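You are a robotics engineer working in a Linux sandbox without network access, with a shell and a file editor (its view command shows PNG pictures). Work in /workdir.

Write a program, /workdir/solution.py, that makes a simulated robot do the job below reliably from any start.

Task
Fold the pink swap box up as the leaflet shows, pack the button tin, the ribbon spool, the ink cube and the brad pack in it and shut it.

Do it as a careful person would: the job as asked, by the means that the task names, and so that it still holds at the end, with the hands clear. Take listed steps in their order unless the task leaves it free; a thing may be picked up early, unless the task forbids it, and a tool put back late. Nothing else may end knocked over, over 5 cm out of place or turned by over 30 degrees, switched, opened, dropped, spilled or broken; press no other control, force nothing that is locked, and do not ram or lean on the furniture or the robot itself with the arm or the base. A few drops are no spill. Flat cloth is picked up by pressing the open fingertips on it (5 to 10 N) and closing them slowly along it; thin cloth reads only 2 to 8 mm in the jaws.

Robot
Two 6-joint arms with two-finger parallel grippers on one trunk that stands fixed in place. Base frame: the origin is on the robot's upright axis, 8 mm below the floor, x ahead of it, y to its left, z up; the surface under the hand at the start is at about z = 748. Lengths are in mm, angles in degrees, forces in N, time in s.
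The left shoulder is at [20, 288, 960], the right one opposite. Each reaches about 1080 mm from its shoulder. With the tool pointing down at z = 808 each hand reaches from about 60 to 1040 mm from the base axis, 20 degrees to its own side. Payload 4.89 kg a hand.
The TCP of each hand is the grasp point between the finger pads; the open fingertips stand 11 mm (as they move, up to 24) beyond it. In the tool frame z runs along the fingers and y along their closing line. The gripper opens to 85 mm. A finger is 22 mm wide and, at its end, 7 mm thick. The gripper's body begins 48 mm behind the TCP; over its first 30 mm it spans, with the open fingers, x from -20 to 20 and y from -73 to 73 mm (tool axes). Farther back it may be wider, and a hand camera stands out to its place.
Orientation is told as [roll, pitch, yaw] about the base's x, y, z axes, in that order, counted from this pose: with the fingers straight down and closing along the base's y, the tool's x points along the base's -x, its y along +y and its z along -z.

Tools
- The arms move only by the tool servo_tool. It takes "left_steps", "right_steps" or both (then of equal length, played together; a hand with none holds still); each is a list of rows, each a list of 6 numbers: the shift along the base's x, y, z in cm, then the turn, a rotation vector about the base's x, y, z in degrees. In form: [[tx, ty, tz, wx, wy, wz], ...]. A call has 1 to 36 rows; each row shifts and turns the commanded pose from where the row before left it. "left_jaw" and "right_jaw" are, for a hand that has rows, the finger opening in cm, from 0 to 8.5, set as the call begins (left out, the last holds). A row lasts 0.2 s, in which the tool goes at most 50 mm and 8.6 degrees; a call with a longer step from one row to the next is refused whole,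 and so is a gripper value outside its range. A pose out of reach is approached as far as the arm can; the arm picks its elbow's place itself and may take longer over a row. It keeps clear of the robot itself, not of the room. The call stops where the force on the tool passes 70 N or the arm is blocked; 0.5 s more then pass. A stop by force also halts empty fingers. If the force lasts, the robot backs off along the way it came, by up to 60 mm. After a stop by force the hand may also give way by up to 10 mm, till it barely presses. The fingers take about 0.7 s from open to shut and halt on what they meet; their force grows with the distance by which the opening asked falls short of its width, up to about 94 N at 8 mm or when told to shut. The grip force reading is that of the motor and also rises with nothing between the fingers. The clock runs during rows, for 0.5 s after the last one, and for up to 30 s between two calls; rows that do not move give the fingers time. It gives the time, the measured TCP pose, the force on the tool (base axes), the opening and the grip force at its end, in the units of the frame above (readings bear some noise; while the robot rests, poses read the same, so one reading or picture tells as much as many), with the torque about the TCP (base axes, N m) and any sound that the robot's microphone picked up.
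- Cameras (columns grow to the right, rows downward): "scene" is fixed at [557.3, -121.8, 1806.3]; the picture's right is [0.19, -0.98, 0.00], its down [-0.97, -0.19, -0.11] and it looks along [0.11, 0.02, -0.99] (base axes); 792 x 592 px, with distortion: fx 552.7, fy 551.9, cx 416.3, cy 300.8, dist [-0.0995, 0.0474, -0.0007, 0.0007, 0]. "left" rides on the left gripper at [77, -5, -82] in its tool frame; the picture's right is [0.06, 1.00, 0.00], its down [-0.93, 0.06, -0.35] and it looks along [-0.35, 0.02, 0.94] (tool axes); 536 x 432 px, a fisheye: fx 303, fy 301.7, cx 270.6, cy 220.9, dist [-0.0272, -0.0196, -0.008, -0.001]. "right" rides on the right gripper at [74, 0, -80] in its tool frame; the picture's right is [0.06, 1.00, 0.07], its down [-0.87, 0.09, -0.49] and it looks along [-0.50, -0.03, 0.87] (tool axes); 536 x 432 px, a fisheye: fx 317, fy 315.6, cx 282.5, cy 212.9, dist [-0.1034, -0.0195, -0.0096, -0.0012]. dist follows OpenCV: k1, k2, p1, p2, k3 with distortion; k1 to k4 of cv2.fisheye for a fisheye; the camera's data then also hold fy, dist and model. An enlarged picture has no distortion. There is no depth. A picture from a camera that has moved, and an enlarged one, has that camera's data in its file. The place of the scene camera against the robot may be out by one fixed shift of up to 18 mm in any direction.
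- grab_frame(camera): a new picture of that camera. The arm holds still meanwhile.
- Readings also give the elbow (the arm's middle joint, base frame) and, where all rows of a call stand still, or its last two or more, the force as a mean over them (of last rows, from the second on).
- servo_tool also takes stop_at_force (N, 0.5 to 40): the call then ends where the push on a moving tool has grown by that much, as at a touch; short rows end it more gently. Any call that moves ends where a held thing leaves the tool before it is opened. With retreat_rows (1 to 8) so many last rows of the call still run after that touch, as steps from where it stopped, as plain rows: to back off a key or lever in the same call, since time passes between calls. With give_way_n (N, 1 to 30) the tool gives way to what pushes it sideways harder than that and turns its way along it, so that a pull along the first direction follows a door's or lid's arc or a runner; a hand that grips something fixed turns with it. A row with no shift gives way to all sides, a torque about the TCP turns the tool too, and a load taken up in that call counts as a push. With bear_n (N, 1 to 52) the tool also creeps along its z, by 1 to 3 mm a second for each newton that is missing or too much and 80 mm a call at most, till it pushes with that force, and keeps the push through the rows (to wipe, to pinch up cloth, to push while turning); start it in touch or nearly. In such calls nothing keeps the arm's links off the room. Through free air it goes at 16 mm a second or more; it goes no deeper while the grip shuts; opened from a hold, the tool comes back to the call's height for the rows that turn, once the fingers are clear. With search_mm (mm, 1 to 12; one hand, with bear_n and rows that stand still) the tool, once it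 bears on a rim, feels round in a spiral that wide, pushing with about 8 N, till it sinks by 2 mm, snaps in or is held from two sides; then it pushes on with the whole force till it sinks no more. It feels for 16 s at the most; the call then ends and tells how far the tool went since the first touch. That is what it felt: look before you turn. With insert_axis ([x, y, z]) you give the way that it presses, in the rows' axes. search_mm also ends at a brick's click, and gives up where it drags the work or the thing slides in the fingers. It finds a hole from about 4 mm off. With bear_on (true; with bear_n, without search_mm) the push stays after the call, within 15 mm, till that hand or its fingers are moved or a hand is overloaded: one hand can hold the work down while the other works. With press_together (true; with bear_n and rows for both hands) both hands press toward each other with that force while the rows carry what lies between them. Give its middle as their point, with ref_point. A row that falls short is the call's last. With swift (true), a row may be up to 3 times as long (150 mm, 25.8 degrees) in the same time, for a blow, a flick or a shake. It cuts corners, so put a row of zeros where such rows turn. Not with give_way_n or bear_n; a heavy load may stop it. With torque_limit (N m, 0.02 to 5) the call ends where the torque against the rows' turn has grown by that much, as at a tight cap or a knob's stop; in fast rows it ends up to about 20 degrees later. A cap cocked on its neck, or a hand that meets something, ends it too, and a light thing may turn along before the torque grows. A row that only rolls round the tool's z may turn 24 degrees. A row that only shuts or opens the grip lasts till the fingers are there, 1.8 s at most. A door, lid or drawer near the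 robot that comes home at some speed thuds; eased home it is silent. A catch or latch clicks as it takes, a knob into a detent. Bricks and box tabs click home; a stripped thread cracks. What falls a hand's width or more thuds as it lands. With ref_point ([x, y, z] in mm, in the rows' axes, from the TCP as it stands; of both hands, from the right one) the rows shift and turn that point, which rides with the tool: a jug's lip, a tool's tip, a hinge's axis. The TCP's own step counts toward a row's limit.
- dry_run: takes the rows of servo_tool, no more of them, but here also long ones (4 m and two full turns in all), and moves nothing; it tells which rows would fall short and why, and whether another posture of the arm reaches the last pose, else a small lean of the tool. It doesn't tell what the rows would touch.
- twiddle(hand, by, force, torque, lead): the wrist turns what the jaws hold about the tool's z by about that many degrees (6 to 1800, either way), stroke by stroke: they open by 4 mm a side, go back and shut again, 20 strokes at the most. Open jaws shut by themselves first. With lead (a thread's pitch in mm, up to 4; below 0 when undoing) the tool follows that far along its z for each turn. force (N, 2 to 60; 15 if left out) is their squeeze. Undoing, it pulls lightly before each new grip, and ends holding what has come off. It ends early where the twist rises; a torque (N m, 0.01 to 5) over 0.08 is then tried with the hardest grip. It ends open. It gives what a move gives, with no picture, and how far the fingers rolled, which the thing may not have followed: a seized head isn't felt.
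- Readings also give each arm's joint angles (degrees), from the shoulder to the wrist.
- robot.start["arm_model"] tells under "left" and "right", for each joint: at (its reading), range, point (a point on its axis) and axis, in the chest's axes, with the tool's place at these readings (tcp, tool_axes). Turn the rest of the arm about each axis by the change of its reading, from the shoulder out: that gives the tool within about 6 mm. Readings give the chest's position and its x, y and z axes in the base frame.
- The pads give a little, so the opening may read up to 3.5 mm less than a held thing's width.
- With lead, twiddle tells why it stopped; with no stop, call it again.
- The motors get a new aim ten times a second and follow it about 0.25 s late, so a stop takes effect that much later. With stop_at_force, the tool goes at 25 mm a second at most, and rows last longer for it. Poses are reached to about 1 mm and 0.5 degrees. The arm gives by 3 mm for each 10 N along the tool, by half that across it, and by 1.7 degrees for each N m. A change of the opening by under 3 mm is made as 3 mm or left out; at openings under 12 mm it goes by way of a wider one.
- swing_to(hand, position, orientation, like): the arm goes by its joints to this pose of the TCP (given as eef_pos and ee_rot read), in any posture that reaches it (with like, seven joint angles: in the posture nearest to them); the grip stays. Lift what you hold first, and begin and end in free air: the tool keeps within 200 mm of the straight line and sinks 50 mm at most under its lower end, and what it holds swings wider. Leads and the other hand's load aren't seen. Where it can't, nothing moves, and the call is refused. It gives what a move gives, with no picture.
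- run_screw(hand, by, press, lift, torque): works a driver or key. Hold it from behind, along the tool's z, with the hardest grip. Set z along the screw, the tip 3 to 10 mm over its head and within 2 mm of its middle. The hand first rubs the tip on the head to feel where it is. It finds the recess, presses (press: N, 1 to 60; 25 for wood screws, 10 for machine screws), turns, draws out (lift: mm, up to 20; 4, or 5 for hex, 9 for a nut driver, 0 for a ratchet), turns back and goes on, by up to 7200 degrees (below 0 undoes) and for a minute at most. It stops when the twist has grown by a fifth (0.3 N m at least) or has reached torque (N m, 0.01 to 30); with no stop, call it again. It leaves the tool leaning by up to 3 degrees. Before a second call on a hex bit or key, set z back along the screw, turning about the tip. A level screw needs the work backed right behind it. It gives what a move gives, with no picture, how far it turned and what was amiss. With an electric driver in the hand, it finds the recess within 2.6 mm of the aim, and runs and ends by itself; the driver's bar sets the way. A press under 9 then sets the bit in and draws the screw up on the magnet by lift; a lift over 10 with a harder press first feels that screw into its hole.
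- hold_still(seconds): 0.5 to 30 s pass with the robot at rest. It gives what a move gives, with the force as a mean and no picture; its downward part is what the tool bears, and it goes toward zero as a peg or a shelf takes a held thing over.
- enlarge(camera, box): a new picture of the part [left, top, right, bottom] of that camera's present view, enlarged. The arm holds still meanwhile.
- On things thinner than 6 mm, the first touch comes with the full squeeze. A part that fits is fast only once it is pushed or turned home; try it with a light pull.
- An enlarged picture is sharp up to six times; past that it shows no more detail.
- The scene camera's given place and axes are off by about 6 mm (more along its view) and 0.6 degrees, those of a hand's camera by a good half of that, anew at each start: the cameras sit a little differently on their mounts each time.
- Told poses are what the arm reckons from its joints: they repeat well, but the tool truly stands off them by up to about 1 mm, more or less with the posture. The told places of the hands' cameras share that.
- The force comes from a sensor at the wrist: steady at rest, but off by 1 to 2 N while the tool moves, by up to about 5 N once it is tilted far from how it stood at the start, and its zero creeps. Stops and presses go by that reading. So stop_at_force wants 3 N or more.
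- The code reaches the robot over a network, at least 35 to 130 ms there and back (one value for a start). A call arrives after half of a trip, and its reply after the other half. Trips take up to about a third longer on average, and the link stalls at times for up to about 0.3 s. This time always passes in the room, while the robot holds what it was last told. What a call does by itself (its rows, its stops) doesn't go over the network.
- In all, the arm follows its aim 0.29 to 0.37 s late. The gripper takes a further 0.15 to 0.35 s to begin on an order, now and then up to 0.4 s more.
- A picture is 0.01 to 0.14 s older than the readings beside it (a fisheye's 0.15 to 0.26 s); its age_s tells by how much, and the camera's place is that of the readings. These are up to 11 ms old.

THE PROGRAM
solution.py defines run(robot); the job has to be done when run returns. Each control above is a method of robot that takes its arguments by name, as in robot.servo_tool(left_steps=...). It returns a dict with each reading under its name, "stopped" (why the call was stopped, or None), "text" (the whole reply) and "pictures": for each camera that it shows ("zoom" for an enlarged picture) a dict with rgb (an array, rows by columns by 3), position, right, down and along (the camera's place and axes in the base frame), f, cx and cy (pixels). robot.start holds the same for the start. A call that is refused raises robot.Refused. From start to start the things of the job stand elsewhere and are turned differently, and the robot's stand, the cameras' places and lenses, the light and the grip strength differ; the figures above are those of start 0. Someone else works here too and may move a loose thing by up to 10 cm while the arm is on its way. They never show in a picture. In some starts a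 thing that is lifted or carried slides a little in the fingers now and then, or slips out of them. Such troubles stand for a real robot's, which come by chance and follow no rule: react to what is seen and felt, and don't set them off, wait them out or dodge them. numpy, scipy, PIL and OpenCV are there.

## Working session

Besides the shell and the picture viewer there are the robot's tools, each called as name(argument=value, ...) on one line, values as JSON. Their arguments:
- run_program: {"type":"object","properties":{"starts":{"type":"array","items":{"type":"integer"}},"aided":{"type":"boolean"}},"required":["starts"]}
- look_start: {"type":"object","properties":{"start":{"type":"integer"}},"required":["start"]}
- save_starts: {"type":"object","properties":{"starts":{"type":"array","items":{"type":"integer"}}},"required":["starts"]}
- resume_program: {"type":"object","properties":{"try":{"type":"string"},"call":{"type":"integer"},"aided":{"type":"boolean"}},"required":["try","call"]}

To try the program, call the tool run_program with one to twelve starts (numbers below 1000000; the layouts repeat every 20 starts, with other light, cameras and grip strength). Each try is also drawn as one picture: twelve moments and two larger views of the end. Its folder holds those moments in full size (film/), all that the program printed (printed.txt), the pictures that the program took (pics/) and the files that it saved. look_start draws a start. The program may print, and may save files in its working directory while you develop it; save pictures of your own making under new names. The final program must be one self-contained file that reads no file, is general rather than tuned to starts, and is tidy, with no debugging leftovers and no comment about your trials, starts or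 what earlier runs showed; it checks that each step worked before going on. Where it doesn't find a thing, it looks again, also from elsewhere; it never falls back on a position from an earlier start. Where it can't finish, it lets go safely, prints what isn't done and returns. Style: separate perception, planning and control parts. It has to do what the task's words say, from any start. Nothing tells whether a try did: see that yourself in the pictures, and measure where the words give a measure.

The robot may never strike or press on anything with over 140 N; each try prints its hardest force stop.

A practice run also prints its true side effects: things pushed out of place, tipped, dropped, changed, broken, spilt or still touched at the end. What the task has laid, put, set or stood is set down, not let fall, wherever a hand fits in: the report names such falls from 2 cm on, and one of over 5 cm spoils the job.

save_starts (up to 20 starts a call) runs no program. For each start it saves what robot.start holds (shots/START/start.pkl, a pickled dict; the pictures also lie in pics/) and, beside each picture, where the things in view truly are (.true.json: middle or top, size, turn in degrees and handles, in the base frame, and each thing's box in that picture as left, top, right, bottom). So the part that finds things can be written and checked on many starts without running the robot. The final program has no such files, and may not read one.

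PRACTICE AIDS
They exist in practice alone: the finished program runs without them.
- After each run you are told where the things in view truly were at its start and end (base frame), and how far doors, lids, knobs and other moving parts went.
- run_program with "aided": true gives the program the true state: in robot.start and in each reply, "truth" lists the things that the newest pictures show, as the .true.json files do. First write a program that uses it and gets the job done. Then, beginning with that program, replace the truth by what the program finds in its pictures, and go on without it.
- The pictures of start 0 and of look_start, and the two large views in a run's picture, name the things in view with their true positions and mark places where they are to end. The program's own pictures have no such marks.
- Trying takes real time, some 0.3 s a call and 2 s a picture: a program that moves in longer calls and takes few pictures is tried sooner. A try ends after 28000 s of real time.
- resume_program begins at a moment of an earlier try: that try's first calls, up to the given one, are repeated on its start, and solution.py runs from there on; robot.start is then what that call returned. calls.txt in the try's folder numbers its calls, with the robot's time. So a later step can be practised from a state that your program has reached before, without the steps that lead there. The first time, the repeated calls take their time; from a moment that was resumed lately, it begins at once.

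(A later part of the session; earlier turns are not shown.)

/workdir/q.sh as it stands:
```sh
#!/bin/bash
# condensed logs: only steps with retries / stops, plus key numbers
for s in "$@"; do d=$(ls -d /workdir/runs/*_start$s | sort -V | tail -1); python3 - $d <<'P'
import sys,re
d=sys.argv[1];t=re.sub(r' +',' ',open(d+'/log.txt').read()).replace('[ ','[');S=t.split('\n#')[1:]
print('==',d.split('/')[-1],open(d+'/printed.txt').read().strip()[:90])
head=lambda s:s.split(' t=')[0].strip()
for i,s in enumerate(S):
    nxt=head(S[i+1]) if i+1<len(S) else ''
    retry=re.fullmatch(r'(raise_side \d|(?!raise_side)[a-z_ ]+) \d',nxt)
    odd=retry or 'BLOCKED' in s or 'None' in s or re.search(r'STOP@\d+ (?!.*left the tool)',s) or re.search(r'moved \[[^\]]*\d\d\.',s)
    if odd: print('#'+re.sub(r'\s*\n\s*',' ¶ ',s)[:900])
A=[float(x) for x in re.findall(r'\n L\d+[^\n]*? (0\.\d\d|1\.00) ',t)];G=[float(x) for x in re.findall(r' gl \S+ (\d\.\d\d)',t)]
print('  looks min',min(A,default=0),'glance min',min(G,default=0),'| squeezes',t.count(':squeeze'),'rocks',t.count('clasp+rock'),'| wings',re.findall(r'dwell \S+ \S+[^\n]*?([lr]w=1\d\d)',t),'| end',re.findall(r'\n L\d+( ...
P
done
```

run_program(starts=[104,106,108,109,111,112,113,114,116,118], aided=true)

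```text
start 104: the program ran to its end; ended at 822 s after 483 calls; force stops 0; side effects: none; picture: runs/096_start104/film.png
truly, at the start (base frame, mm): pink swap box middle [565.0, 141.0, 734.0], turned -13.0 degrees; button tin middle [577.0, -287.0, 748.0], turned 39.0 degrees; pink swap box inside top [566.0, 143.0, 736.0], turned -13.0 degrees; ribbon spool middle [639.0, -171.0, 749.0], turned -131.0 degrees; ink cube middle [648.0, -253.0, 748.0], turned 100.0 degrees; brad pack middle [554.0, -194.0, 748.0], turned -144.0 degrees; pink swap box left side middle [452.0, 168.0, 734.0], turned to 0.0 degrees (shut 90.0, open 0.0); pink swap box back wall middle [590.0, 245.0, 734.0], turned to -0.0 degrees (shut 90.0, open 0.0); pink swap box front wall middle [541.0, 37.0, 734.0], turned to -0.0 degrees (shut 90.0, open 0.0); pink swap box left back ear middle [476.0, 271.0, 734.0], turned to 0.0 degrees (shut 90.0, open 0.0); pink swap box left front ear middle [427.0, 63.0, 734.0], turned to -0.0 degrees (shut 90.0, open 0.0); pink swap box right side middle [679.0, 114.0, 734.0], turned to 0.0 degrees (shut 90.0, open 0.0); pink swap box wall top middle [534.0, 9.0, 734.0], turned to -0.0 degrees (shut 90.0, open 0.0); supplies board middle [603.0, -240.0, 736.0], turned 19.0 degrees; pink swap box inner wall middle [528.0, -18.0, 734.0], turned to -0.0 degrees (shut 90.0, open 0.0); pink swap box right back ear middle [703.0, 218.0, 734.0], turned to 0.0 degrees (shut 90.0, open 0.0)
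truly, at the end (base frame, mm): pink swap box middle [576.0, 141.0, 734.0], turned -45.0 degrees; button tin middle [535.0, 142.0, 745.0], turned 54.0 degrees; pink swap box inside top [578.0, 142.0, 736.0], turned -45.0 degrees; ribbon spool middle [579.0, 189.0, 746.0], turned -146.0 degrees; ink cube middle [580.0, 94.0, 745.0], turned 135.0 degrees; brad pack middle [626.0, 142.0, 745.0], turned -135.0 degrees; pink swap box wall top middle [521.0, 86.0, 784.0], turned to 92.7 degrees (shut 90.0, open 0.0); pink swap box right front ear middle [565.0, 42.0, 759.0], turned to 89.6 degrees (shut 90.0, open 0.0); pink swap box left side middle [512.0, 205.0, 759.0], turned to 91.4 degrees (shut 90.0, open 0.0); pink swap box left lid wing middle [520.0, 204.0, 762.0], turned to 96.5 degrees (shut 90.0, open 0.0); pink swap box front wall middle [519.0, 83.0, 759.0], turned to 89.4 degrees (shut 90.0, open 0.0); pink swap box inner wall middle [524.0, 88.0, 759.0], turned to 86.5 degrees (shut 90.0, open 0.0); pink swap box lid flap middle [527.0, 92.0, 757.0], turned to 85.0 degrees (shut 90.0, open 0.0); pink swap box left back ear middle [588.0, 241.0, 758.0], turned to 89.5 degrees (shut 90.0, open 0.0); pink swap box lid middle [581.0, 146.0, 781.0], turned to 94.7 degrees (shut 90.0, open 0.0); pink swap box right side middle [641.0, 76.0, 759.0], turned to 90.1 degrees (shut 90.0, open 0.0)
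truly, parts that move: pink swap box left side turns from 90 (shut) to 0 (open) degrees: 0 at the start, 0 to 158.8 on the way, 91.4 at the end; pink swap box back wall turns from 90 (shut) to 0 (open) degrees: -0 at the start, -0.1 to 90.5 on the way, 87.7 at the end; pink swap box front wall turns from 90 (shut) to 0 (open) degrees: -0 at the start, -0 to 90.5 on the way, 89.4 at the end; pink swap box left back ear turns from 90 (shut) to 0 (open) degrees: 0 at the start, -71.8 to 157.5 on the way, 89.5 at the end; pink swap box left front ear turns from 90 (shut) to 0 (open) degrees: -0 at the start, -71.8 to 150.6 on the way, 89.6 at the end; pink swap box right side turns from 90 (shut) to 0 (open) degrees: 0 at the start, 0 to 158.5 on the way, 90.1 at the end; pink swap box wall top turns from 90 (shut) to 0 (open) degrees: -0 at the start, -0 to 98.3 on the way, 92.7 at the end; pink swap box inner wall turns from 90 (shut) to 0 (open) degrees: -0 at the start, -0 to 113.1 on the way, 86.5 at the end
The box is folded, packed and shut.

start 106: the program ran to its end; ended at 804 s after 442 calls; force stops 0; side effects: none; picture: runs/096_start106/film.png
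truly, at the start (base frame, mm): pink swap box middle [611.0, -58.0, 740.0], turned -109.0 degrees; button tin middle [693.0, -408.0, 753.0], turned -71.0 degrees; pink swap box inside top [612.0, -59.0, 741.0], turned -109.0 degrees; ribbon spool middle [616.0, -286.0, 753.0], turned 48.0 degrees; ink cube middle [629.0, -364.0, 754.0], turned 37.0 degrees; brad pack middle [698.0, -310.0, 752.0], turned -52.0 degrees; pink swap box front wall middle [510.0, -23.0, 740.0], turned to -0.0 degrees (shut 90.0, open 0.0); pink swap box left front ear middle [547.0, 87.0, 740.0], turned to -0.0 degrees (shut 90.0, open 0.0); pink swap box wall top middle [483.0, -14.0, 740.0], turned to -0.0 degrees (shut 90.0, open 0.0); pink swap box left side middle [649.0, 52.0, 740.0], turned to 0.0 degrees (shut 90.0, open 0.0); pink swap box inner wall middle [457.0, -5.0, 740.0], turned to -0.0 degrees (shut 90.0, open 0.0); pink swap box right front ear middle [471.0, -133.0, 740.0], turned to -0.0 degrees (shut 90.0, open 0.0); pink swap box right side middle [573.0, -168.0, 740.0], turned to 0.0 degrees (shut 90.0, open 0.0); pink swap box back wall middle [712.0, -93.0, 740.0], turned to -0.0 degrees (shut 90.0, open 0.0); pink swap box left back ear middle [749.0, 17.0, 740.0], turned to 0.0 degrees (shut 90.0, open 0.0); pink swap box right back ear middle [673.0, -203.0, 740.0], turned to 0.0 degrees (shut 90.0, open 0.0)
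truly, at the end (base frame, mm): pink swap box middle [567.0, -50.0, 740.0], turned -43.0 degrees; button tin middle [526.0, -50.0, 750.0], turned -84.0 degrees; pink swap box inside top [568.0, -48.0, 741.0], turned -43.0 degrees; ribbon spool middle [568.0, -3.0, 751.0], turned 35.0 degrees; ink cube middle [570.0, -97.0, 751.0], turned 48.0 degrees; brad pack middle [614.0, -49.0, 750.0], turned -132.0 degrees; pink swap box wall top middle [514.0, -107.0, 790.0], turned to 90.1 degrees (shut 90.0, open 0.0); pink swap box left lid wing middle [508.0, 11.0, 767.0], turned to 98.0 degrees (shut 90.0, open 0.0); pink swap box left side middle [500.0, 12.0, 765.0], turned to 90.0 degrees (shut 90.0, open 0.0); pink swap box front wall middle [511.0, -110.0, 765.0], turned to 89.4 degrees (shut 90.0, open 0.0); pink swap box inner wall middle [516.0, -105.0, 765.0], turned to 89.1 degrees (shut 90.0, open 0.0); pink swap box left back ear middle [573.0, 51.0, 765.0], turned to 89.5 degrees (shut 90.0, open 0.0); pink swap box lid flap middle [519.0, -101.0, 763.0], turned to 85.0 degrees (shut 90.0, open 0.0); pink swap box left front ear middle [468.0, -65.0, 765.0], turned to 89.6 degrees (shut 90.0, open 0.0); pink swap box lid middle [572.0, -44.0, 786.0], turned to 94.7 degrees (shut 90.0, open 0.0); pink swap box back wall middle [623.0, 11.0, 765.0], turned to 87.7 degrees (shut 90.0, open 0.0)
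truly, parts that move: pink swap box front wall turns from 90 (shut) to 0 (open) degrees: -0 at the start, -0 to 90.5 on the way, 89.4 at the end; pink swap box left front ear turns from 90 (shut) to 0 (open) degrees: -0 at the start, -73.9 to 147.4 on the way, 89.6 at the end; pink swap box wall top turns from 90 (shut) to 0 (open) degrees: -0 at the start, -0 to 98.5 on the way, 90.1 at the end; pink swap box left side turns from 90 (shut) to 0 (open) degrees: 0 at the start, 0 to 159.4 on the way, 90 at the end; pink swap box inner wall turns from 90 (shut) to 0 (open) degrees: -0 at the start, -0 to 118.3 on the way, 89.1 at the end; pink swap box right front ear turns from 90 (shut) to 0 (open) degrees: -0 at the start, -74 to 151.8 on the way, 89.6 at the end; pink swap box right side turns from 90 (shut) to 0 (open) degrees: 0 at the start, 0 to 159.4 on the way, 91.4 at the end; pink swap box back wall turns from 90 (shut) to 0 (open) degrees: -0 at the start, -0.6 to 90.5 on the way, 87.7 at the end
The box is folded, packed and shut.

start 108: the program ran to its end; ended at 815 s after 467 calls; force stops 0; side effects: none; picture: runs/096_start108/film.png
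truly, at the start (base frame, mm): pink swap box middle [593.0, -113.0, 751.0], turned -109.0 degrees; button tin middle [682.0, -403.0, 765.0], turned 18.0 degrees; pink swap box inside top [595.0, -114.0, 752.0], turned -109.0 degrees; ribbon spool middle [644.0, -327.0, 765.0], turned -37.0 degrees; ink cube middle [577.0, -334.0, 765.0], turned 96.0 degrees; brad pack middle [583.0, -442.0, 763.0], turned 3.0 degrees; supplies board middle [630.0, -384.0, 752.0], turned 93.0 degrees; pink swap box front wall middle [492.0, -79.0, 751.0], turned to -0.0 degrees (shut 90.0, open 0.0); pink swap box wall top middle [465.0, -69.0, 751.0], turned to -0.0 degrees (shut 90.0, open 0.0); pink swap box left side middle [631.0, -3.0, 751.0], turned to 0.0 degrees (shut 90.0, open 0.0); pink swap box left front ear middle [529.0, 32.0, 751.0], turned to -0.0 degrees (shut 90.0, open 0.0); pink swap box inner wall middle [439.0, -60.0, 751.0], turned to -0.0 degrees (shut 90.0, open 0.0); pink swap box right side middle [555.0, -224.0, 751.0], turned to 0.0 degrees (shut 90.0, open 0.0); pink swap box right front ear middle [453.0, -188.0, 751.0], turned to -0.0 degrees (shut 90.0, open 0.0); pink swap box back wall middle [694.0, -148.0, 751.0], turned to -0.0 degrees (shut 90.0, open 0.0); pink swap box left back ear middle [731.0, -38.0, 751.0], turned to 0.0 degrees (shut 90.0, open 0.0)
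truly, at the end (base frame, mm): pink swap box middle [567.0, -94.0, 751.0], turned -48.0 degrees; button tin middle [528.0, -90.0, 762.0], turned 31.0 degrees; pink swap box inside top [568.0, -93.0, 752.0], turned -48.0 degrees; ribbon spool middle [574.0, -46.0, 762.0], turned -25.0 degrees; ink cube middle [570.0, -140.0, 771.0], turned 41.0 degrees; brad pack middle [618.0, -94.0, 761.0], turned 42.0 degrees; pink swap box wall top middle [509.0, -147.0, 801.0], turned to 92.8 degrees (shut 90.0, open 0.0); pink swap box left lid wing middle [514.0, -28.0, 778.0], turned to 95.9 degrees (shut 90.0, open 0.0); pink swap box left side middle [506.0, -26.0, 776.0], turned to 90.8 degrees (shut 90.0, open 0.0); pink swap box front wall middle [506.0, -149.0, 776.0], turned to 89.4 degrees (shut 90.0, open 0.0); pink swap box inner wall middle [512.0, -144.0, 776.0], turned to 86.4 degrees (shut 90.0, open 0.0); pink swap box lid flap middle [515.0, -141.0, 774.0], turned to 84.9 degrees (shut 90.0, open 0.0); pink swap box left back ear middle [584.0, 5.0, 775.0], turned to 89.5 degrees (shut 90.0, open 0.0); pink swap box left front ear middle [468.0, -100.0, 775.0], turned to 89.6 degrees (shut 90.0, open 0.0); pink swap box lid middle [572.0, -90.0, 797.0], turned to 94.8 degrees (shut 90.0, open 0.0); pink swap box back wall middle [629.0, -39.0, 776.0], turned to 87.7 degrees (shut 90.0, open 0.0)
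truly, parts that move: pink swap box front wall turns from 90 (shut) to 0 (open) degrees: -0 at the start, -0 to 90.5 on the way, 89.4 at the end; pink swap box wall top turns from 90 (shut) to 0 (open) degrees: -0 at the start, -0 to 98.6 on the way, 92.8 at the end; pink swap box left side turns from 90 (shut) to 0 (open) degrees: 0 at the start, 0 to 159.8 on the way, 90.8 at the end; pink swap box left front ear turns from 90 (shut) to 0 (open) degrees: -0 at the start, -75.1 to 148.5 on the way, 89.6 at the end; pink swap box inner wall turns from 90 (shut) to 0 (open) degrees: -0 at the start, -0 to 110.8 on the way, 86.4 at the end; pink swap box right side turns from 90 (shut) to 0 (open) degrees: 0 at the start, 0 to 160.2 on the way, 91.4 at the end; pink swap box right front ear turns from 90 (shut) to 0 (open) degrees: -0 at the start, -76.3 to 151.4 on the way, 89.6 at the end; pink swap box back wall turns from 90 (shut) to 0 (open) degrees: -0 at the start, -0.6 to 90.5 on the way, 87.7 at the end
The box is folded, packed and shut.

start 109: the program ran to its end; ended at 788 s after 449 calls; force stops 0; side effects: none; picture: runs/096_start109/film.png
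truly, at the start (base frame, mm): pink swap box middle [544.0, 93.0, 747.0], turned -70.0 degrees; button tin middle [441.0, -205.0, 761.0], turned 14.0 degrees; pink swap box inside top [545.0, 94.0, 748.0], turned -70.0 degrees; ribbon spool middle [474.0, -332.0, 761.0], turned 78.0 degrees; ink cube middle [434.0, -261.0, 761.0], turned -11.0 degrees; brad pack middle [524.0, -224.0, 760.0], turned -120.0 degrees; supplies board middle [471.0, -258.0, 748.0], turned -120.0 degrees; pink swap box back wall middle [644.0, 129.0, 747.0], turned to -0.0 degrees (shut 90.0, open 0.0); pink swap box left side middle [505.0, 203.0, 747.0], turned to 0.0 degrees (shut 90.0, open 0.0); pink swap box front wall middle [443.0, 57.0, 747.0], turned to -0.0 degrees (shut 90.0, open 0.0); pink swap box right side middle [583.0, -17.0, 747.0], turned to 0.0 degrees (shut 90.0, open 0.0); pink swap box left back ear middle [605.0, 238.0, 747.0], turned to 0.0 degrees (shut 90.0, open 0.0); pink swap box wall top middle [417.0, 47.0, 747.0], turned to -0.0 degrees (shut 90.0, open 0.0); pink swap box left front ear middle [403.0, 166.0, 747.0], turned to -0.0 degrees (shut 90.0, open 0.0); pink swap box right back ear middle [683.0, 19.0, 747.0], turned to 0.0 degrees (shut 90.0, open 0.0); pink swap box inner wall middle [390.0, 38.0, 747.0], turned to -0.0 degrees (shut 90.0, open 0.0)
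truly, at the end (base frame, mm): pink swap box middle [511.0, 28.0, 747.0], turned -25.0 degrees; button tin middle [475.0, 14.0, 758.0], turned 19.0 degrees; pink swap box inside top [512.0, 30.0, 748.0], turned -25.0 degrees; ribbon spool middle [500.0, 75.0, 758.0], turned 83.0 degrees; ink cube middle [530.0, -16.0, 758.0], turned -25.0 degrees; brad pack middle [559.0, 46.0, 757.0], turned -115.0 degrees; pink swap box wall top middle [478.0, -43.0, 797.0], turned to 89.9 degrees (shut 90.0, open 0.0); pink swap box left back ear middle [487.0, 126.0, 771.0], turned to 89.5 degrees (shut 90.0, open 0.0); pink swap box front wall middle [477.0, -46.0, 772.0], turned to 89.4 degrees (shut 90.0, open 0.0); pink swap box left lid wing middle [437.0, 68.0, 775.0], turned to 99.0 degrees (shut 90.0, open 0.0); pink swap box inner wall middle [480.0, -39.0, 772.0], turned to 89.3 degrees (shut 90.0, open 0.0); pink swap box left front ear middle [422.0, -17.0, 771.0], turned to 89.6 degrees (shut 90.0, open 0.0); pink swap box left side middle [429.0, 67.0, 772.0], turned to 91.1 degrees (shut 90.0, open 0.0); pink swap box lid flap middle [482.0, -35.0, 771.0], turned to 85.4 degrees (shut 90.0, open 0.0); pink swap box lid middle [514.0, 35.0, 794.0], turned to 94.3 degrees (shut 90.0, open 0.0); pink swap box back wall middle [546.0, 103.0, 772.0], turned to 87.6 degrees (shut 90.0, open 0.0)
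truly, parts that move: pink swap box back wall turns from 90 (shut) to 0 (open) degrees: -0 at the start, -0.4 to 89.1 on the way, 87.6 at the end; pink swap box left side turns from 90 (shut) to 0 (open) degrees: 0 at the start, 0 to 159.6 on the way, 91.1 at the end; pink swap box front wall turns from 90 (shut) to 0 (open) degrees: -0 at the start, -0 to 90.5 on the way, 89.4 at the end; pink swap box right side turns from 90 (shut) to 0 (open) degrees: 0 at the start, 0 to 158.5 on the way, 90.2 at the end; pink swap box left back ear turns from 90 (shut) to 0 (open) degrees: 0 at the start, -74.2 to 150.9 on the way, 89.5 at the end; pink swap box wall top turns from 90 (shut) to 0 (open) degrees: -0 at the start, -0 to 98.7 on the way, 89.9 at the end; pink swap box left front ear turns from 90 (shut) to 0 (open) degrees: -0 at the start, -74.3 to 152.7 on the way, 89.6 at the end; pink swap box right back ear turns from 90 (shut) to 0 (open) degrees: 0 at the start, -70.7 to 150.2 on the way, 89.5 at the end
The box is folded, packed and shut.

start 111: the program ran to its end; ended at 710 s after 402 calls; force stops 0; side effects: none; picture: runs/096_start111/film.png
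truly, at the start (base frame, mm): pink swap box middle [519.0, -1.0, 741.0], turned -144.0 degrees; button tin middle [454.0, -421.0, 756.0], turned 32.0 degrees; pink swap box inside top [520.0, -3.0, 743.0], turned -144.0 degrees; ribbon spool middle [414.0, -314.0, 757.0], turned -10.0 degrees; ink cube middle [474.0, -344.0, 756.0], turned 52.0 degrees; brad pack middle [390.0, -367.0, 755.0], turned -16.0 degrees; pink swap box back wall middle [581.0, -88.0, 741.0], turned to -0.0 degrees (shut 90.0, open 0.0); pink swap box right back ear middle [486.0, -155.0, 741.0], turned to 0.0 degrees (shut 90.0, open 0.0); pink swap box left back ear middle [675.0, -20.0, 741.0], turned to 0.0 degrees (shut 90.0, open 0.0); pink swap box right side middle [424.0, -69.0, 741.0], turned to 0.0 degrees (shut 90.0, open 0.0); pink swap box lid middle [640.0, -171.0, 741.0], turned to 0.0 degrees (shut 90.0, open 0.0); pink swap box left side middle [614.0, 67.0, 741.0], turned to 0.0 degrees (shut 90.0, open 0.0); supplies board middle [432.0, -366.0, 743.0], turned 52.0 degrees; pink swap box right lid wing middle [556.0, -235.0, 741.0], turned to 0.0 degrees (shut 90.0, open 0.0); pink swap box left lid wing middle [728.0, -111.0, 741.0], turned to 0.0 degrees (shut 90.0, open 0.0); pink swap box front wall middle [457.0, 86.0, 741.0], turned to -0.0 degrees (shut 90.0, open 0.0)
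truly, at the end (base frame, mm): pink swap box middle [524.0, -1.0, 741.0], turned -114.0 degrees; button tin middle [511.0, 38.0, 752.0], turned 38.0 degrees; pink swap box inside top [525.0, -2.0, 743.0], turned -114.0 degrees; ribbon spool middle [574.0, 10.0, 753.0], turned 26.0 degrees; ink cube middle [480.0, -21.0, 752.0], turned 65.0 degrees; brad pack middle [543.0, -49.0, 752.0], turned -24.0 degrees; pink swap box wall top middle [452.0, 31.0, 791.0], turned to 91.8 degrees (shut 90.0, open 0.0); pink swap box right side middle [487.0, -84.0, 766.0], turned to 91.4 degrees (shut 90.0, open 0.0); pink swap box right lid wing middle [494.0, -80.0, 769.0], turned to 96.5 degrees (shut 90.0, open 0.0); pink swap box front wall middle [449.0, 32.0, 766.0], turned to 89.4 degrees (shut 90.0, open 0.0); pink swap box inner wall middle [455.0, 29.0, 766.0], turned to 87.4 degrees (shut 90.0, open 0.0); pink swap box lid flap middle [460.0, 27.0, 765.0], turned to 85.2 degrees (shut 90.0, open 0.0); pink swap box left side middle [561.0, 82.0, 766.0], turned to 90.7 degrees (shut 90.0, open 0.0); pink swap box left lid wing middle [562.0, 74.0, 769.0], turned to 97.6 degrees (shut 90.0, open 0.0); pink swap box lid middle [530.0, -4.0, 788.0], turned to 94.5 degrees (shut 90.0, open 0.0); pink swap box right back ear middle [570.0, -90.0, 766.0], turned to 89.5 degrees (shut 90.0, open 0.0)
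truly, parts that move: pink swap box back wall turns from 90 (shut) to 0 (open) degrees: -0 at the start, -0.4 to 89.9 on the way, 87.6 at the end; pink swap box right back ear turns from 90 (shut) to 0 (open) degrees: 0 at the start, -71.3 to 151.2 on the way, 89.5 at the end; pink swap box left back ear turns from 90 (shut) to 0 (open) degrees: 0 at the start, -71.8 to 149.9 on the way, 89.5 at the end; pink swap box right side turns from 90 (shut) to 0 (open) degrees: 0 at the start, 0 to 158.6 on the way, 91.4 at the end; pink swap box lid turns from 90 (shut) to 0 (open) degrees: 0 at the start, 0 to 94.5 on the way, 94.5 at the end; pink swap box left side turns from 90 (shut) to 0 (open) degrees: 0 at the start, 0 to 158.8 on the way, 90.7 at the end; pink swap box right lid wing turns from 90 (shut) to 0 (open) degrees: 0 at the start, 0 to 165.6 on the way, 96.5 at the end; pink swap box left lid wing turns from 90 (shut) to 0 (open) degrees: 0 at the start, 0 to 167.7 on the way, 97.6 at the end
The box is folded, packed and shut.

start 112: the program ran to its end; ended at 767 s after 431 calls; force stops 0; side effects: none; picture: runs/096_start112/film.png
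truly, at the start (base frame, mm): pink swap box middle [610.0, -37.0, 743.0], turned -87.0 degrees; button tin middle [682.0, -399.0, 756.0], turned -26.0 degrees; pink swap box inside top [612.0, -37.0, 744.0], turned -87.0 degrees; ribbon spool middle [803.0, -363.0, 757.0], turned 121.0 degrees; ink cube middle [704.0, -343.0, 757.0], turned -49.0 degrees; brad pack middle [735.0, -432.0, 756.0], turned -123.0 degrees; pink swap box left side middle [604.0, 80.0, 743.0], turned to 0.0 degrees (shut 90.0, open 0.0); pink swap box left back ear middle [710.0, 86.0, 743.0], turned to 0.0 degrees (shut 90.0, open 0.0); pink swap box back wall middle [717.0, -31.0, 743.0], turned to -0.0 degrees (shut 90.0, open 0.0); pink swap box left front ear middle [496.0, 73.0, 743.0], turned to -0.0 degrees (shut 90.0, open 0.0); pink swap box front wall middle [504.0, -43.0, 743.0], turned to -0.0 degrees (shut 90.0, open 0.0); pink swap box left lid wing middle [815.0, 82.0, 743.0], turned to 0.0 degrees (shut 90.0, open 0.0); pink swap box lid middle [818.0, -25.0, 743.0], turned to 0.0 degrees (shut 90.0, open 0.0); pink swap box wall top middle [475.0, -44.0, 743.0], turned to -0.0 degrees (shut 90.0, open 0.0); pink swap box right side middle [617.0, -153.0, 743.0], turned to 0.0 degrees (shut 90.0, open 0.0); pink swap box right back ear middle [723.0, -147.0, 743.0], turned to 0.0 degrees (shut 90.0, open 0.0)
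truly, at the end (base frame, mm): pink swap box middle [590.0, -115.0, 743.0], turned 154.0 degrees; button tin middle [627.0, -105.0, 753.0], turned -52.0 degrees; pink swap box inside top [590.0, -117.0, 744.0], turned 154.0 degrees; ribbon spool middle [601.0, -165.0, 755.0], turned 124.0 degrees; ink cube middle [569.0, -82.0, 754.0], turned -27.0 degrees; brad pack middle [541.0, -136.0, 753.0], turned -117.0 degrees; pink swap box right back ear middle [499.0, -159.0, 768.0], turned to 89.5 degrees (shut 90.0, open 0.0); pink swap box wall top middle [624.0, -44.0, 793.0], turned to 92.3 degrees (shut 90.0, open 0.0); pink swap box back wall middle [555.0, -190.0, 768.0], turned to 87.6 degrees (shut 90.0, open 0.0); pink swap box right side middle [508.0, -76.0, 768.0], turned to 90.1 degrees (shut 90.0, open 0.0); pink swap box right lid wing middle [512.0, -83.0, 771.0], turned to 96.8 degrees (shut 90.0, open 0.0); pink swap box lid middle [587.0, -122.0, 791.0], turned to 94.1 degrees (shut 90.0, open 0.0); pink swap box front wall middle [625.0, -41.0, 768.0], turned to 89.4 degrees (shut 90.0, open 0.0); pink swap box inner wall middle [622.0, -48.0, 768.0], turned to 86.8 degrees (shut 90.0, open 0.0); pink swap box lid flap middle [620.0, -52.0, 768.0], turned to 85.6 degrees (shut 90.0, open 0.0); pink swap box left back ear middle [614.0, -213.0, 768.0], turned to 89.5 degrees (shut 90.0, open 0.0)
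truly, parts that move: pink swap box left side turns from 90 (shut) to 0 (open) degrees: 0 at the start, 0 to 159.5 on the way, 90.1 at the end; pink swap box left back ear turns from 90 (shut) to 0 (open) degrees: 0 at the start, -74 to 151.9 on the way, 89.5 at the end; pink swap box back wall turns from 90 (shut) to 0 (open) degrees: -0 at the start, -0.2 to 89.9 on the way, 87.6 at the end; pink swap box left front ear turns from 90 (shut) to 0 (open) degrees: -0 at the start, -74.1 to 147.3 on the way, 89.6 at the end; pink swap box front wall turns from 90 (shut) to 0 (open) degrees: -0 at the start, -0 to 90.5 on the way, 89.4 at the end; pink swap box left lid wing turns from 90 (shut) to 0 (open) degrees: 0 at the start, 0 to 166.7 on the way, 97.3 at the end; pink swap box lid turns from 90 (shut) to 0 (open) degrees: 0 at the start, 0 to 94.1 on the way, 94.1 at the end; pink swap box wall top turns from 90 (shut) to 0 (open) degrees: -0 at the start, -0.4 to 97.9 on the way, 92.3 at the end
The box is folded, packed and shut.

start 113: the program ran to its end; ended at 812 s after 490 calls; force stops 0; side effects: none; picture: runs/096_start113/film.png
truly, at the start (base frame, mm): pink swap box middle [486.0, 154.0, 751.0], turned -81.0 degrees; button tin middle [634.0, -194.0, 765.0], turned 137.0 degrees; pink swap box inside top [488.0, 154.0, 753.0], turned -81.0 degrees; ribbon spool middle [616.0, -89.0, 766.0], turned 23.0 degrees; ink cube middle [666.0, -134.0, 765.0], turned 141.0 degrees; brad pack middle [576.0, -155.0, 765.0], turned -14.0 degrees; pink swap box left back ear middle [573.0, 285.0, 751.0], turned to 0.0 degrees (shut 90.0, open 0.0); pink swap box back wall middle [592.0, 170.0, 751.0], turned to -0.0 degrees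 (shut 90.0, open 0.0); pink swap box left side middle [468.0, 269.0, 751.0], turned to 0.0 degrees (shut 90.0, open 0.0); pink swap box left lid wing middle [679.0, 292.0, 751.0], turned to 0.0 degrees (shut 90.0, open 0.0); supplies board middle [628.0, -142.0, 753.0], turned 38.0 degrees; pink swap box lid middle [692.0, 186.0, 751.0], turned to 0.0 degrees (shut 90.0, open 0.0); pink swap box left front ear middle [362.0, 252.0, 751.0], turned to -0.0 degrees (shut 90.0, open 0.0); pink swap box right back ear middle [609.0, 55.0, 751.0], turned to 0.0 degrees (shut 90.0, open 0.0); pink swap box front wall middle [381.0, 137.0, 751.0], turned to -0.0 degrees (shut 90.0, open 0.0); pink swap box right side middle [504.0, 39.0, 751.0], turned to 0.0 degrees (shut 90.0, open 0.0)
truly, at the end (base frame, mm): pink swap box middle [504.0, 124.0, 751.0], turned -67.0 degrees; button tin middle [463.0, 138.0, 762.0], turned 160.0 degrees; pink swap box inside top [505.0, 125.0, 753.0], turned -67.0 degrees; ribbon spool middle [521.0, 166.0, 763.0], turned 16.0 degrees; ink cube middle [487.0, 78.0, 762.0], turned 113.0 degrees; brad pack middle [546.0, 103.0, 762.0], turned 23.0 degrees; pink swap box wall top middle [432.0, 93.0, 801.0], turned to 90.3 degrees (shut 90.0, open 0.0); pink swap box right front ear middle [456.0, 36.0, 776.0], turned to 89.6 degrees (shut 90.0, open 0.0); pink swap box left side middle [468.0, 208.0, 776.0], turned to 90.1 degrees (shut 90.0, open 0.0); pink swap box left lid wing middle [475.0, 204.0, 779.0], turned to 97.2 degrees (shut 90.0, open 0.0); pink swap box front wall middle [429.0, 92.0, 776.0], turned to 89.4 degrees (shut 90.0, open 0.0); pink swap box inner wall middle [435.0, 95.0, 776.0], turned to 88.9 degrees (shut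 90.0, open 0.0); pink swap box right side middle [540.0, 40.0, 776.0], turned to 90.0 degrees (shut 90.0, open 0.0); pink swap box right lid wing middle [541.0, 49.0, 779.0], turned to 98.0 degrees (shut 90.0, open 0.0); pink swap box lid flap middle [439.0, 97.0, 774.0], turned to 85.1 degrees (shut 90.0, open 0.0); pink swap box lid middle [510.0, 127.0, 798.0], turned to 94.6 degrees (shut 90.0, open 0.0)
truly, parts that move: pink swap box left back ear turns from 90 (shut) to 0 (open) degrees: 0 at the start, -75.9 to 151.8 on the way, 89.5 at the end; pink swap box back wall turns from 90 (shut) to 0 (open) degrees: -0 at the start, -0.2 to 90.5 on the way, 87.7 at the end; pink swap box left side turns from 90 (shut) to 0 (open) degrees: 0 at the start, 0 to 160.1 on the way, 90.1 at the end; pink swap box left lid wing turns from 90 (shut) to 0 (open) degrees: 0 at the start, 0 to 166.5 on the way, 97.2 at the end; pink swap box lid turns from 90 (shut) to 0 (open) degrees: 0 at the start, 0 to 94.6 on the way, 94.6 at the end; pink swap box left front ear turns from 90 (shut) to 0 (open) degrees: -0 at the start, -76 to 153.5 on the way, 89.6 at the end; pink swap box right back ear turns from 90 (shut) to 0 (open) degrees: 0 at the start, -72.2 to 154.4 on the way, 89.5 at the end; pink swap box front wall turns from 90 (shut) to 0 (open) degrees: -0 at the start, -0 to 90.5 on the way, 89.4 at the end
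The box is folded, packed and shut.

start 114: the program ran to its end; ended at 809 s after 448 calls; force stops 0; side effects: none; picture: runs/096_start114/film.png
truly, at the start (base frame, mm): pink swap box middle [503.0, -179.0, 750.0], turned -55.0 degrees; button tin middle [374.0, -430.0, 765.0], turned 73.0 degrees; pink swap box inside top [505.0, -178.0, 752.0], turned -55.0 degrees; ribbon spool middle [415.0, -574.0, 765.0], turned -76.0 degrees; ink cube middle [342.0, -563.0, 765.0], turned 160.0 degrees; brad pack middle [440.0, -466.0, 764.0], turned 127.0 degrees; supplies board middle [405.0, -509.0, 752.0], turned -108.0 degrees; pink swap box left lid wing middle [617.0, 28.0, 750.0], turned to 0.0 degrees (shut 90.0, open 0.0); pink swap box lid middle [675.0, -61.0, 750.0], turned to 0.0 degrees (shut 90.0, open 0.0); pink swap box back wall middle [591.0, -118.0, 750.0], turned to -0.0 degrees (shut 90.0, open 0.0); pink swap box left back ear middle [525.0, -23.0, 750.0], turned to 0.0 degrees (shut 90.0, open 0.0); pink swap box lid flap middle [755.0, -6.0, 750.0], turned to 0.0 degrees (shut 90.0, open 0.0); pink swap box left side middle [437.0, -83.0, 750.0], turned to 0.0 degrees (shut 90.0, open 0.0); pink swap box right lid wing middle [738.0, -147.0, 750.0], turned to 0.0 degrees (shut 90.0, open 0.0); pink swap box right front ear middle [481.0, -336.0, 750.0], turned to -0.0 degrees (shut 90.0, open 0.0); pink swap box right back ear middle [657.0, -215.0, 750.0], turned to 0.0 degrees (shut 90.0, open 0.0)
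truly, at the end (base frame, mm): pink swap box middle [555.0, -163.0, 750.0], turned -147.0 degrees; button tin middle [567.0, -125.0, 762.0], turned 77.0 degrees; pink swap box inside top [556.0, -165.0, 752.0], turned -147.0 degrees; ribbon spool middle [602.0, -177.0, 762.0], turned -71.0 degrees; ink cube middle [512.0, -158.0, 762.0], turned 123.0 degrees; brad pack middle [546.0, -213.0, 761.0], turned 122.0 degrees; pink swap box wall top middle [513.0, -97.0, 800.0], turned to 91.2 degrees (shut 90.0, open 0.0); pink swap box right lid wing middle [487.0, -213.0, 778.0], turned to 98.5 degrees (shut 90.0, open 0.0); pink swap box right side middle [479.0, -213.0, 776.0], turned to 91.3 degrees (shut 90.0, open 0.0); pink swap box front wall middle [511.0, -94.0, 776.0], turned to 89.4 degrees (shut 90.0, open 0.0); pink swap box inner wall middle [515.0, -100.0, 776.0], turned to 88.0 degrees (shut 90.0, open 0.0); pink swap box lid flap middle [517.0, -104.0, 773.0], turned to 85.0 degrees (shut 90.0, open 0.0); pink swap box right back ear middle [545.0, -263.0, 775.0], turned to 89.5 degrees (shut 90.0, open 0.0); pink swap box lid middle [559.0, -169.0, 797.0], turned to 94.7 degrees (shut 90.0, open 0.0); pink swap box back wall middle [600.0, -233.0, 776.0], turned to 87.7 degrees (shut 90.0, open 0.0); pink swap box left lid wing middle [628.0, -121.0, 778.0], turned to 99.3 degrees (shut 90.0, open 0.0)
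truly, parts that move: pink swap box left lid wing turns from 90 (shut) to 0 (open) degrees: 0 at the start, 0 to 170.3 on the way, 99.3 at the end; pink swap box lid turns from 90 (shut) to 0 (open) degrees: 0 at the start, 0 to 94.7 on the way, 94.7 at the end; pink swap box back wall turns from 90 (shut) to 0 (open) degrees: -0 at the start, -0.9 to 90.5 on the way, 87.7 at the end; pink swap box left back ear turns from 90 (shut) to 0 (open) degrees: 0 at the start, -73.9 to 150.6 on the way, 89.5 at the end; pink swap box lid flap turns from 90 (shut) to 0 (open) degrees: 0 at the start, -1.5 to 117.2 on the way, 85 at the end; pink swap box left side turns from 90 (shut) to 0 (open) degrees: 0 at the start, 0 to 159.5 on the way, 90 at the end; pink swap box right lid wing turns from 90 (shut) to 0 (open) degrees: 0 at the start, 0 to 168.3 on the way, 98.5 at the end; pink swap box right front ear turns from 90 (shut) to 0 (open) degrees: -0 at the start, -72.3 to 149.7 on the way, 89.6 at the end
The box is folded, packed and shut.

start 116: the program ran to its end; ended at 735 s after 426 calls; force stops 0; side effects: none; picture: runs/096_start116/film.png
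truly, at the start (base frame, mm): pink swap box middle [544.0, -21.0, 746.0], turned 28.0 degrees; button tin middle [603.0, -308.0, 760.0], turned 95.0 degrees; pink swap box inside top [544.0, -20.0, 747.0], turned 28.0 degrees; ribbon spool middle [573.0, -399.0, 760.0], turned 170.0 degrees; ink cube middle [519.0, -333.0, 759.0], turned 42.0 degrees; brad pack middle [638.0, -360.0, 758.0], turned -157.0 degrees; pink swap box front wall middle [595.0, -115.0, 746.0], turned to -0.0 degrees (shut 90.0, open 0.0); pink swap box right side middle [647.0, 34.0, 746.0], turned to -0.0 degrees (shut 90.0, open 0.0); pink swap box back wall middle [493.0, 73.0, 746.0], turned to -0.0 degrees (shut 90.0, open 0.0); pink swap box wall top middle [609.0, -140.0, 746.0], turned to -0.0 degrees (shut 90.0, open 0.0); pink swap box left side middle [442.0, -77.0, 746.0], turned to 0.0 degrees (shut 90.0, open 0.0); supplies board middle [598.0, -340.0, 747.0], turned -145.0 degrees; pink swap box right front ear middle [698.0, -60.0, 746.0], turned to -0.0 degrees (shut 90.0, open 0.0); pink swap box right back ear middle [596.0, 128.0, 746.0], turned to 0.0 degrees (shut 90.0, open 0.0); pink swap box inner wall middle [622.0, -165.0, 746.0], turned to 0.0 degrees (shut 90.0, open 0.0); pink swap box left front ear middle [493.0, -171.0, 746.0], turned to -0.0 degrees (shut 90.0, open 0.0)
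truly, at the end (base frame, mm): pink swap box middle [624.0, -13.0, 746.0], turned -46.0 degrees; button tin middle [583.0, -11.0, 757.0], turned 49.0 degrees; pink swap box inside top [625.0, -12.0, 747.0], turned -46.0 degrees; ribbon spool middle [631.0, 37.0, 758.0], turned -176.0 degrees; ink cube middle [626.0, -58.0, 756.0], turned 43.0 degrees; brad pack middle [674.0, -13.0, 756.0], turned -136.0 degrees; pink swap box wall top middle [567.0, -67.0, 796.0], turned to 90.2 degrees (shut 90.0, open 0.0); pink swap box left lid wing middle [569.0, 52.0, 774.0], turned to 97.1 degrees (shut 90.0, open 0.0); pink swap box left side middle [561.0, 53.0, 771.0], turned to 90.0 degrees (shut 90.0, open 0.0); pink swap box front wall middle [565.0, -69.0, 771.0], turned to 89.4 degrees (shut 90.0, open 0.0); pink swap box inner wall middle [570.0, -64.0, 771.0], turned to 88.9 degrees (shut 90.0, open 0.0); pink swap box right front ear middle [610.0, -112.0, 771.0], turned to 89.6 degrees (shut 90.0, open 0.0); pink swap box lid flap middle [573.0, -61.0, 770.0], turned to 85.4 degrees (shut 90.0, open 0.0); pink swap box left back ear middle [637.0, 87.0, 771.0], turned to 89.5 degrees (shut 90.0, open 0.0); pink swap box lid middle [629.0, -8.0, 793.0], turned to 94.4 degrees (shut 90.0, open 0.0); pink swap box right lid wing middle [686.0, -71.0, 774.0], turned to 95.8 degrees (shut 90.0, open 0.0)
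truly, parts that move: pink swap box front wall turns from 90 (shut) to 0 (open) degrees: -0 at the start, -0 to 90.5 on the way, 89.4 at the end; pink swap box right side turns from 90 (shut) to 0 (open) degrees: -0 at the start, -0 to 159.1 on the way, 90 at the end; pink swap box back wall turns from 90 (shut) to 0 (open) degrees: -0 at the start, -1 to 90.5 on the way, 87.6 at the end; pink swap box wall top turns from 90 (shut) to 0 (open) degrees: -0 at the start, -0 to 98.4 on the way, 90.2 at the end; pink swap box left side turns from 90 (shut) to 0 (open) degrees: 0 at the start, 0 to 159 on the way, 90 at the end; pink swap box right front ear turns from 90 (shut) to 0 (open) degrees: -0 at the start, -72.6 to 148.7 on the way, 89.6 at the end; pink swap box right back ear turns from 90 (shut) to 0 (open) degrees: 0 at the start, -72.6 to 147.6 on the way, 89.5 at the end; pink swap box inner wall turns from 90 (shut) to 0 (open) degrees: 0 at the start, 0 to 116 on the way, 88.9 at the end
The box is folded, packed and shut.

start 118: the program ran to its end; ended at 808 s after 446 calls; force stops 0; side effects: none; picture: runs/096_start118/film.png
truly, at the start (base frame, mm): pink swap box middle [780.0, 248.0, 733.0], turned 151.0 degrees; button tin middle [872.0, -94.0, 748.0], turned -65.0 degrees; pink swap box inside top [779.0, 246.0, 735.0], turned 151.0 degrees; ribbon spool middle [911.0, -198.0, 748.0], turned 164.0 degrees; ink cube middle [844.0, -146.0, 748.0], turned -33.0 degrees; brad pack middle [969.0, -108.0, 747.0], turned -52.0 degrees; pink swap box right back ear middle [626.0, 210.0, 733.0], turned to 0.0 degrees (shut 90.0, open 0.0); pink swap box right lid wing middle [585.0, 113.0, 733.0], turned to 0.0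 degrees (shut 90.0, open 0.0); pink swap box right side middle [677.0, 304.0, 733.0], turned to 0.0 degrees (shut 90.0, open 0.0); pink swap box back wall middle [728.0, 154.0, 733.0], turned to -0.0 degrees (shut 90.0, open 0.0); pink swap box lid middle [679.0, 65.0, 733.0], turned to 0.0 degrees (shut 90.0, open 0.0); pink swap box lid flap middle [633.0, -20.0, 733.0], turned to 0.0 degrees (shut 90.0, open 0.0); pink swap box right front ear middle [729.0, 398.0, 733.0], turned to -0.0 degrees (shut 90.0, open 0.0); pink swap box left back ear middle [831.0, 98.0, 733.0], turned to 0.0 degrees (shut 90.0, open 0.0); pink swap box left lid wing middle [771.0, 11.0, 733.0], turned to 0.0 degrees (shut 90.0, open 0.0); pink swap box front wall middle [831.0, 341.0, 733.0], turned to -0.0 degrees (shut 90.0, open 0.0)
truly, at the end (base frame, mm): pink swap box middle [697.0, 84.0, 733.0], turned 167.0 degrees; button tin middle [732.0, 103.0, 744.0], turned -48.0 degrees; pink swap box inside top [697.0, 83.0, 735.0], turned 167.0 degrees; ribbon spool middle [719.0, 39.0, 745.0], turned 152.0 degrees; ink cube middle [668.0, 115.0, 744.0], turned -13.0 degrees; brad pack middle [654.0, 56.0, 744.0], turned -104.0 degrees; pink swap box right back ear middle [618.0, 22.0, 758.0], turned to 89.5 degrees (shut 90.0, open 0.0); pink swap box back wall middle [679.0, 4.0, 759.0], turned to 87.6 degrees (shut 90.0, open 0.0); pink swap box right side middle [609.0, 105.0, 759.0], turned to 91.0 degrees (shut 90.0, open 0.0); pink swap box right lid wing middle [613.0, 99.0, 762.0], turned to 94.6 degrees (shut 90.0, open 0.0); pink swap box wall top middle [715.0, 161.0, 784.0], turned to 89.3 degrees (shut 90.0, open 0.0); pink swap box lid middle [696.0, 77.0, 781.0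], turned to 94.2 degrees (shut 90.0, open 0.0); pink swap box front wall middle [716.0, 164.0, 759.0], turned to 89.4 degrees (shut 90.0, open 0.0); pink swap box inner wall middle [714.0, 157.0, 759.0], turned to 89.9 degrees (shut 90.0, open 0.0); pink swap box lid flap middle [713.0, 153.0, 758.0], turned to 85.6 degrees (shut 90.0, open 0.0); pink swap box left back ear middle [741.0, -6.0, 758.0], turned to 89.5 degrees (shut 90.0, open 0.0)
truly, parts that move: pink swap box right back ear turns from 90 (shut) to 0 (open) degrees: 0 at the start, -75.3 to 150.6 on the way, 89.5 at the end; pink swap box right lid wing turns from 90 (shut) to 0 (open) degrees: 0 at the start, 0 to 163.7 on the way, 94.6 at the end; pink swap box right side turns from 90 (shut) to 0 (open) degrees: 0 at the start, 0 to 159.9 on the way, 91 at the end; pink swap box back wall turns from 90 (shut) to 0 (open) degrees: -0 at the start, -2.1 to 90.5 on the way, 87.6 at the end; pink swap box lid turns from 90 (shut) to 0 (open) degrees: 0 at the start, -1 to 94.2 on the way, 94.2 at the end; pink swap box lid flap turns from 90 (shut) to 0 (open) degrees: 0 at the start, -1.5 to 117 on the way, 85.6 at the end; pink swap box right front ear turns from 90 (shut) to 0 (open) degrees: -0 at the start, -75.3 to 148.3 on the way, 89.6 at the end; pink swap box left back ear turns from 90 (shut) to 0 (open) degrees: 0 at the start, -71.3 to 149 on the way, 89.5 at the end
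The box is folded, packed and shut.
```

```bash
cd /workdir; ./q.sh 104 106 108 109 111 112 113 114 116 118 | cut -c1-600
```

```text
== 096_start104 The box is folded, packed and shut.
# pack button tin t=502 c261 I22 but [-3.5 0.5] lower False 0.7mm BLOCKED the fingers closed on nothing ¶ L23 0.87 iw=90(+4) ¶ 
  looks min 0.85 glance min 0.78 | squeezes 1 rocks 1 | wings ['lw=165', 'rw=163'] | end  0.85 bw=86 l=93 f=63(-22)
== 096_start106 The box is folded, packed and shut.
  looks min 0.83 glance min 0.73 | squeezes 1 rocks 1 | wings ['lw=168', 'rw=168'] | end  moved [-5. -1. 1.] 0.92 bw=87 l=94 f=67(-18)
== 096_start108 The box is folded, packed and shut.
# pack ink cube t=670 c369 I28 ink [2.9 0.1 1.1] lower False 0.2mm g36.6/2N g36.6/18N g36.6/18N ¶ STOP@381 stopped in row 9 (right hand): the held thing left the tool; the commanded pose is now the measured one [] ¶ gl 0.2 0.79 g33.3/0N BLOCKED the thing slipped out of the fingers ¶ L29 0.87 iw=90(+4) ¶ 
  looks min 0.87 glance min 0.78 | squeezes 1 rocks 1 | wings ['lw=166', 'rw=171', 'rw=100'] | end  0.88 iw=90(+4) bw=86 l=94 f=63(-22)
== 096_start109 The box is folded, packed and shut.
# get_ready t=0 c0 press l 15N I1 bra [2.7 1.8 0.3] I2 ink None I3 rib [1.7 2.8] I4 but None I5 but None I6 ink [3.3 -5.5 1.5] I7 but [-0.3 -1.2] ¶ L8 0.95 ¶ room [0. -30.] room [0. -30.]
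  looks min 0.87 glance min 0.78 | squeezes 1 rocks 1 | wings ['lw=170', 'rw=163'] | end  0.88 bw=87 l=92 f=63(-22)
== 096_start111 The box is folded, packed and shut.
  looks min 0.87 glance min 0.78 | squeezes 1 rocks 1 | wings ['lw=168', 'rw=166'] | end  0.87 bw=85 l=96 f=64(-22)
== 096_start112 The box is folded, packed and shut.
  looks min 0.87 glance min 0.56 | squeezes 1 rocks 1 | wings ['lw=167', 'rw=166'] | end  0.87 bw=86 l=93 f=63(-23)
== 096_start113 The box is folded, packed and shut.
# raise_front t=266 c142 room [45. -30.] gl 1.3 0.82 l: [0 1 1] ¶ L14 0.93 ls=90 ¶ gl 1.1 0.84 stage 30 press l 30N brace [-1 1 0] feel 0.0mm -0.9N feel -4.0mm 8.0N dwell 36N 1N r: [0 0 0] ¶ L15 0.92 fw=2 ¶ 
  looks min 0.76 glance min 0.76 | squeezes 1 rocks 1 | wings ['lw=166', 'rw=168'] | end  0.85 bw=86 l=93 f=64(-21)
== 096_start114 The box is folded, packed and shut.
  looks min 0.76 glance min 0.69 | squeezes 1 rocks 1 | wings ['lw=170', 'lw=100', 'rw=168'] | end  0.87 bw=86 l=95 f=64(-21)
== 096_start116 The box is folded, packed and shut.
  looks min 0.76 glance min 0.66 | squeezes 1 rocks 1 | wings ['lw=167', 'rw=165'] | end  0.80 bw=86 l=94 f=63(-23)
== 096_start118 The box is folded, packed and shut.
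# fold_ear left front ear t=123 c75 gl 0.8 0.91 stage 37 press r 31N l: [0 -1 1] BLOCKED stopped in row 9 (left hand): the force on the tool changed by as much as was asked; the commanded pose now lies on the row's line, as far along as the tool got ¶ L9 0.94 ls=89 lfe=38 ¶ 
  looks min 0.8 glance min 0.77 | squeezes 1 rocks 1 | wings ['lw=167', 'rw=164'] | end  0.90 bw=85 l=95 f=65(-21)
```

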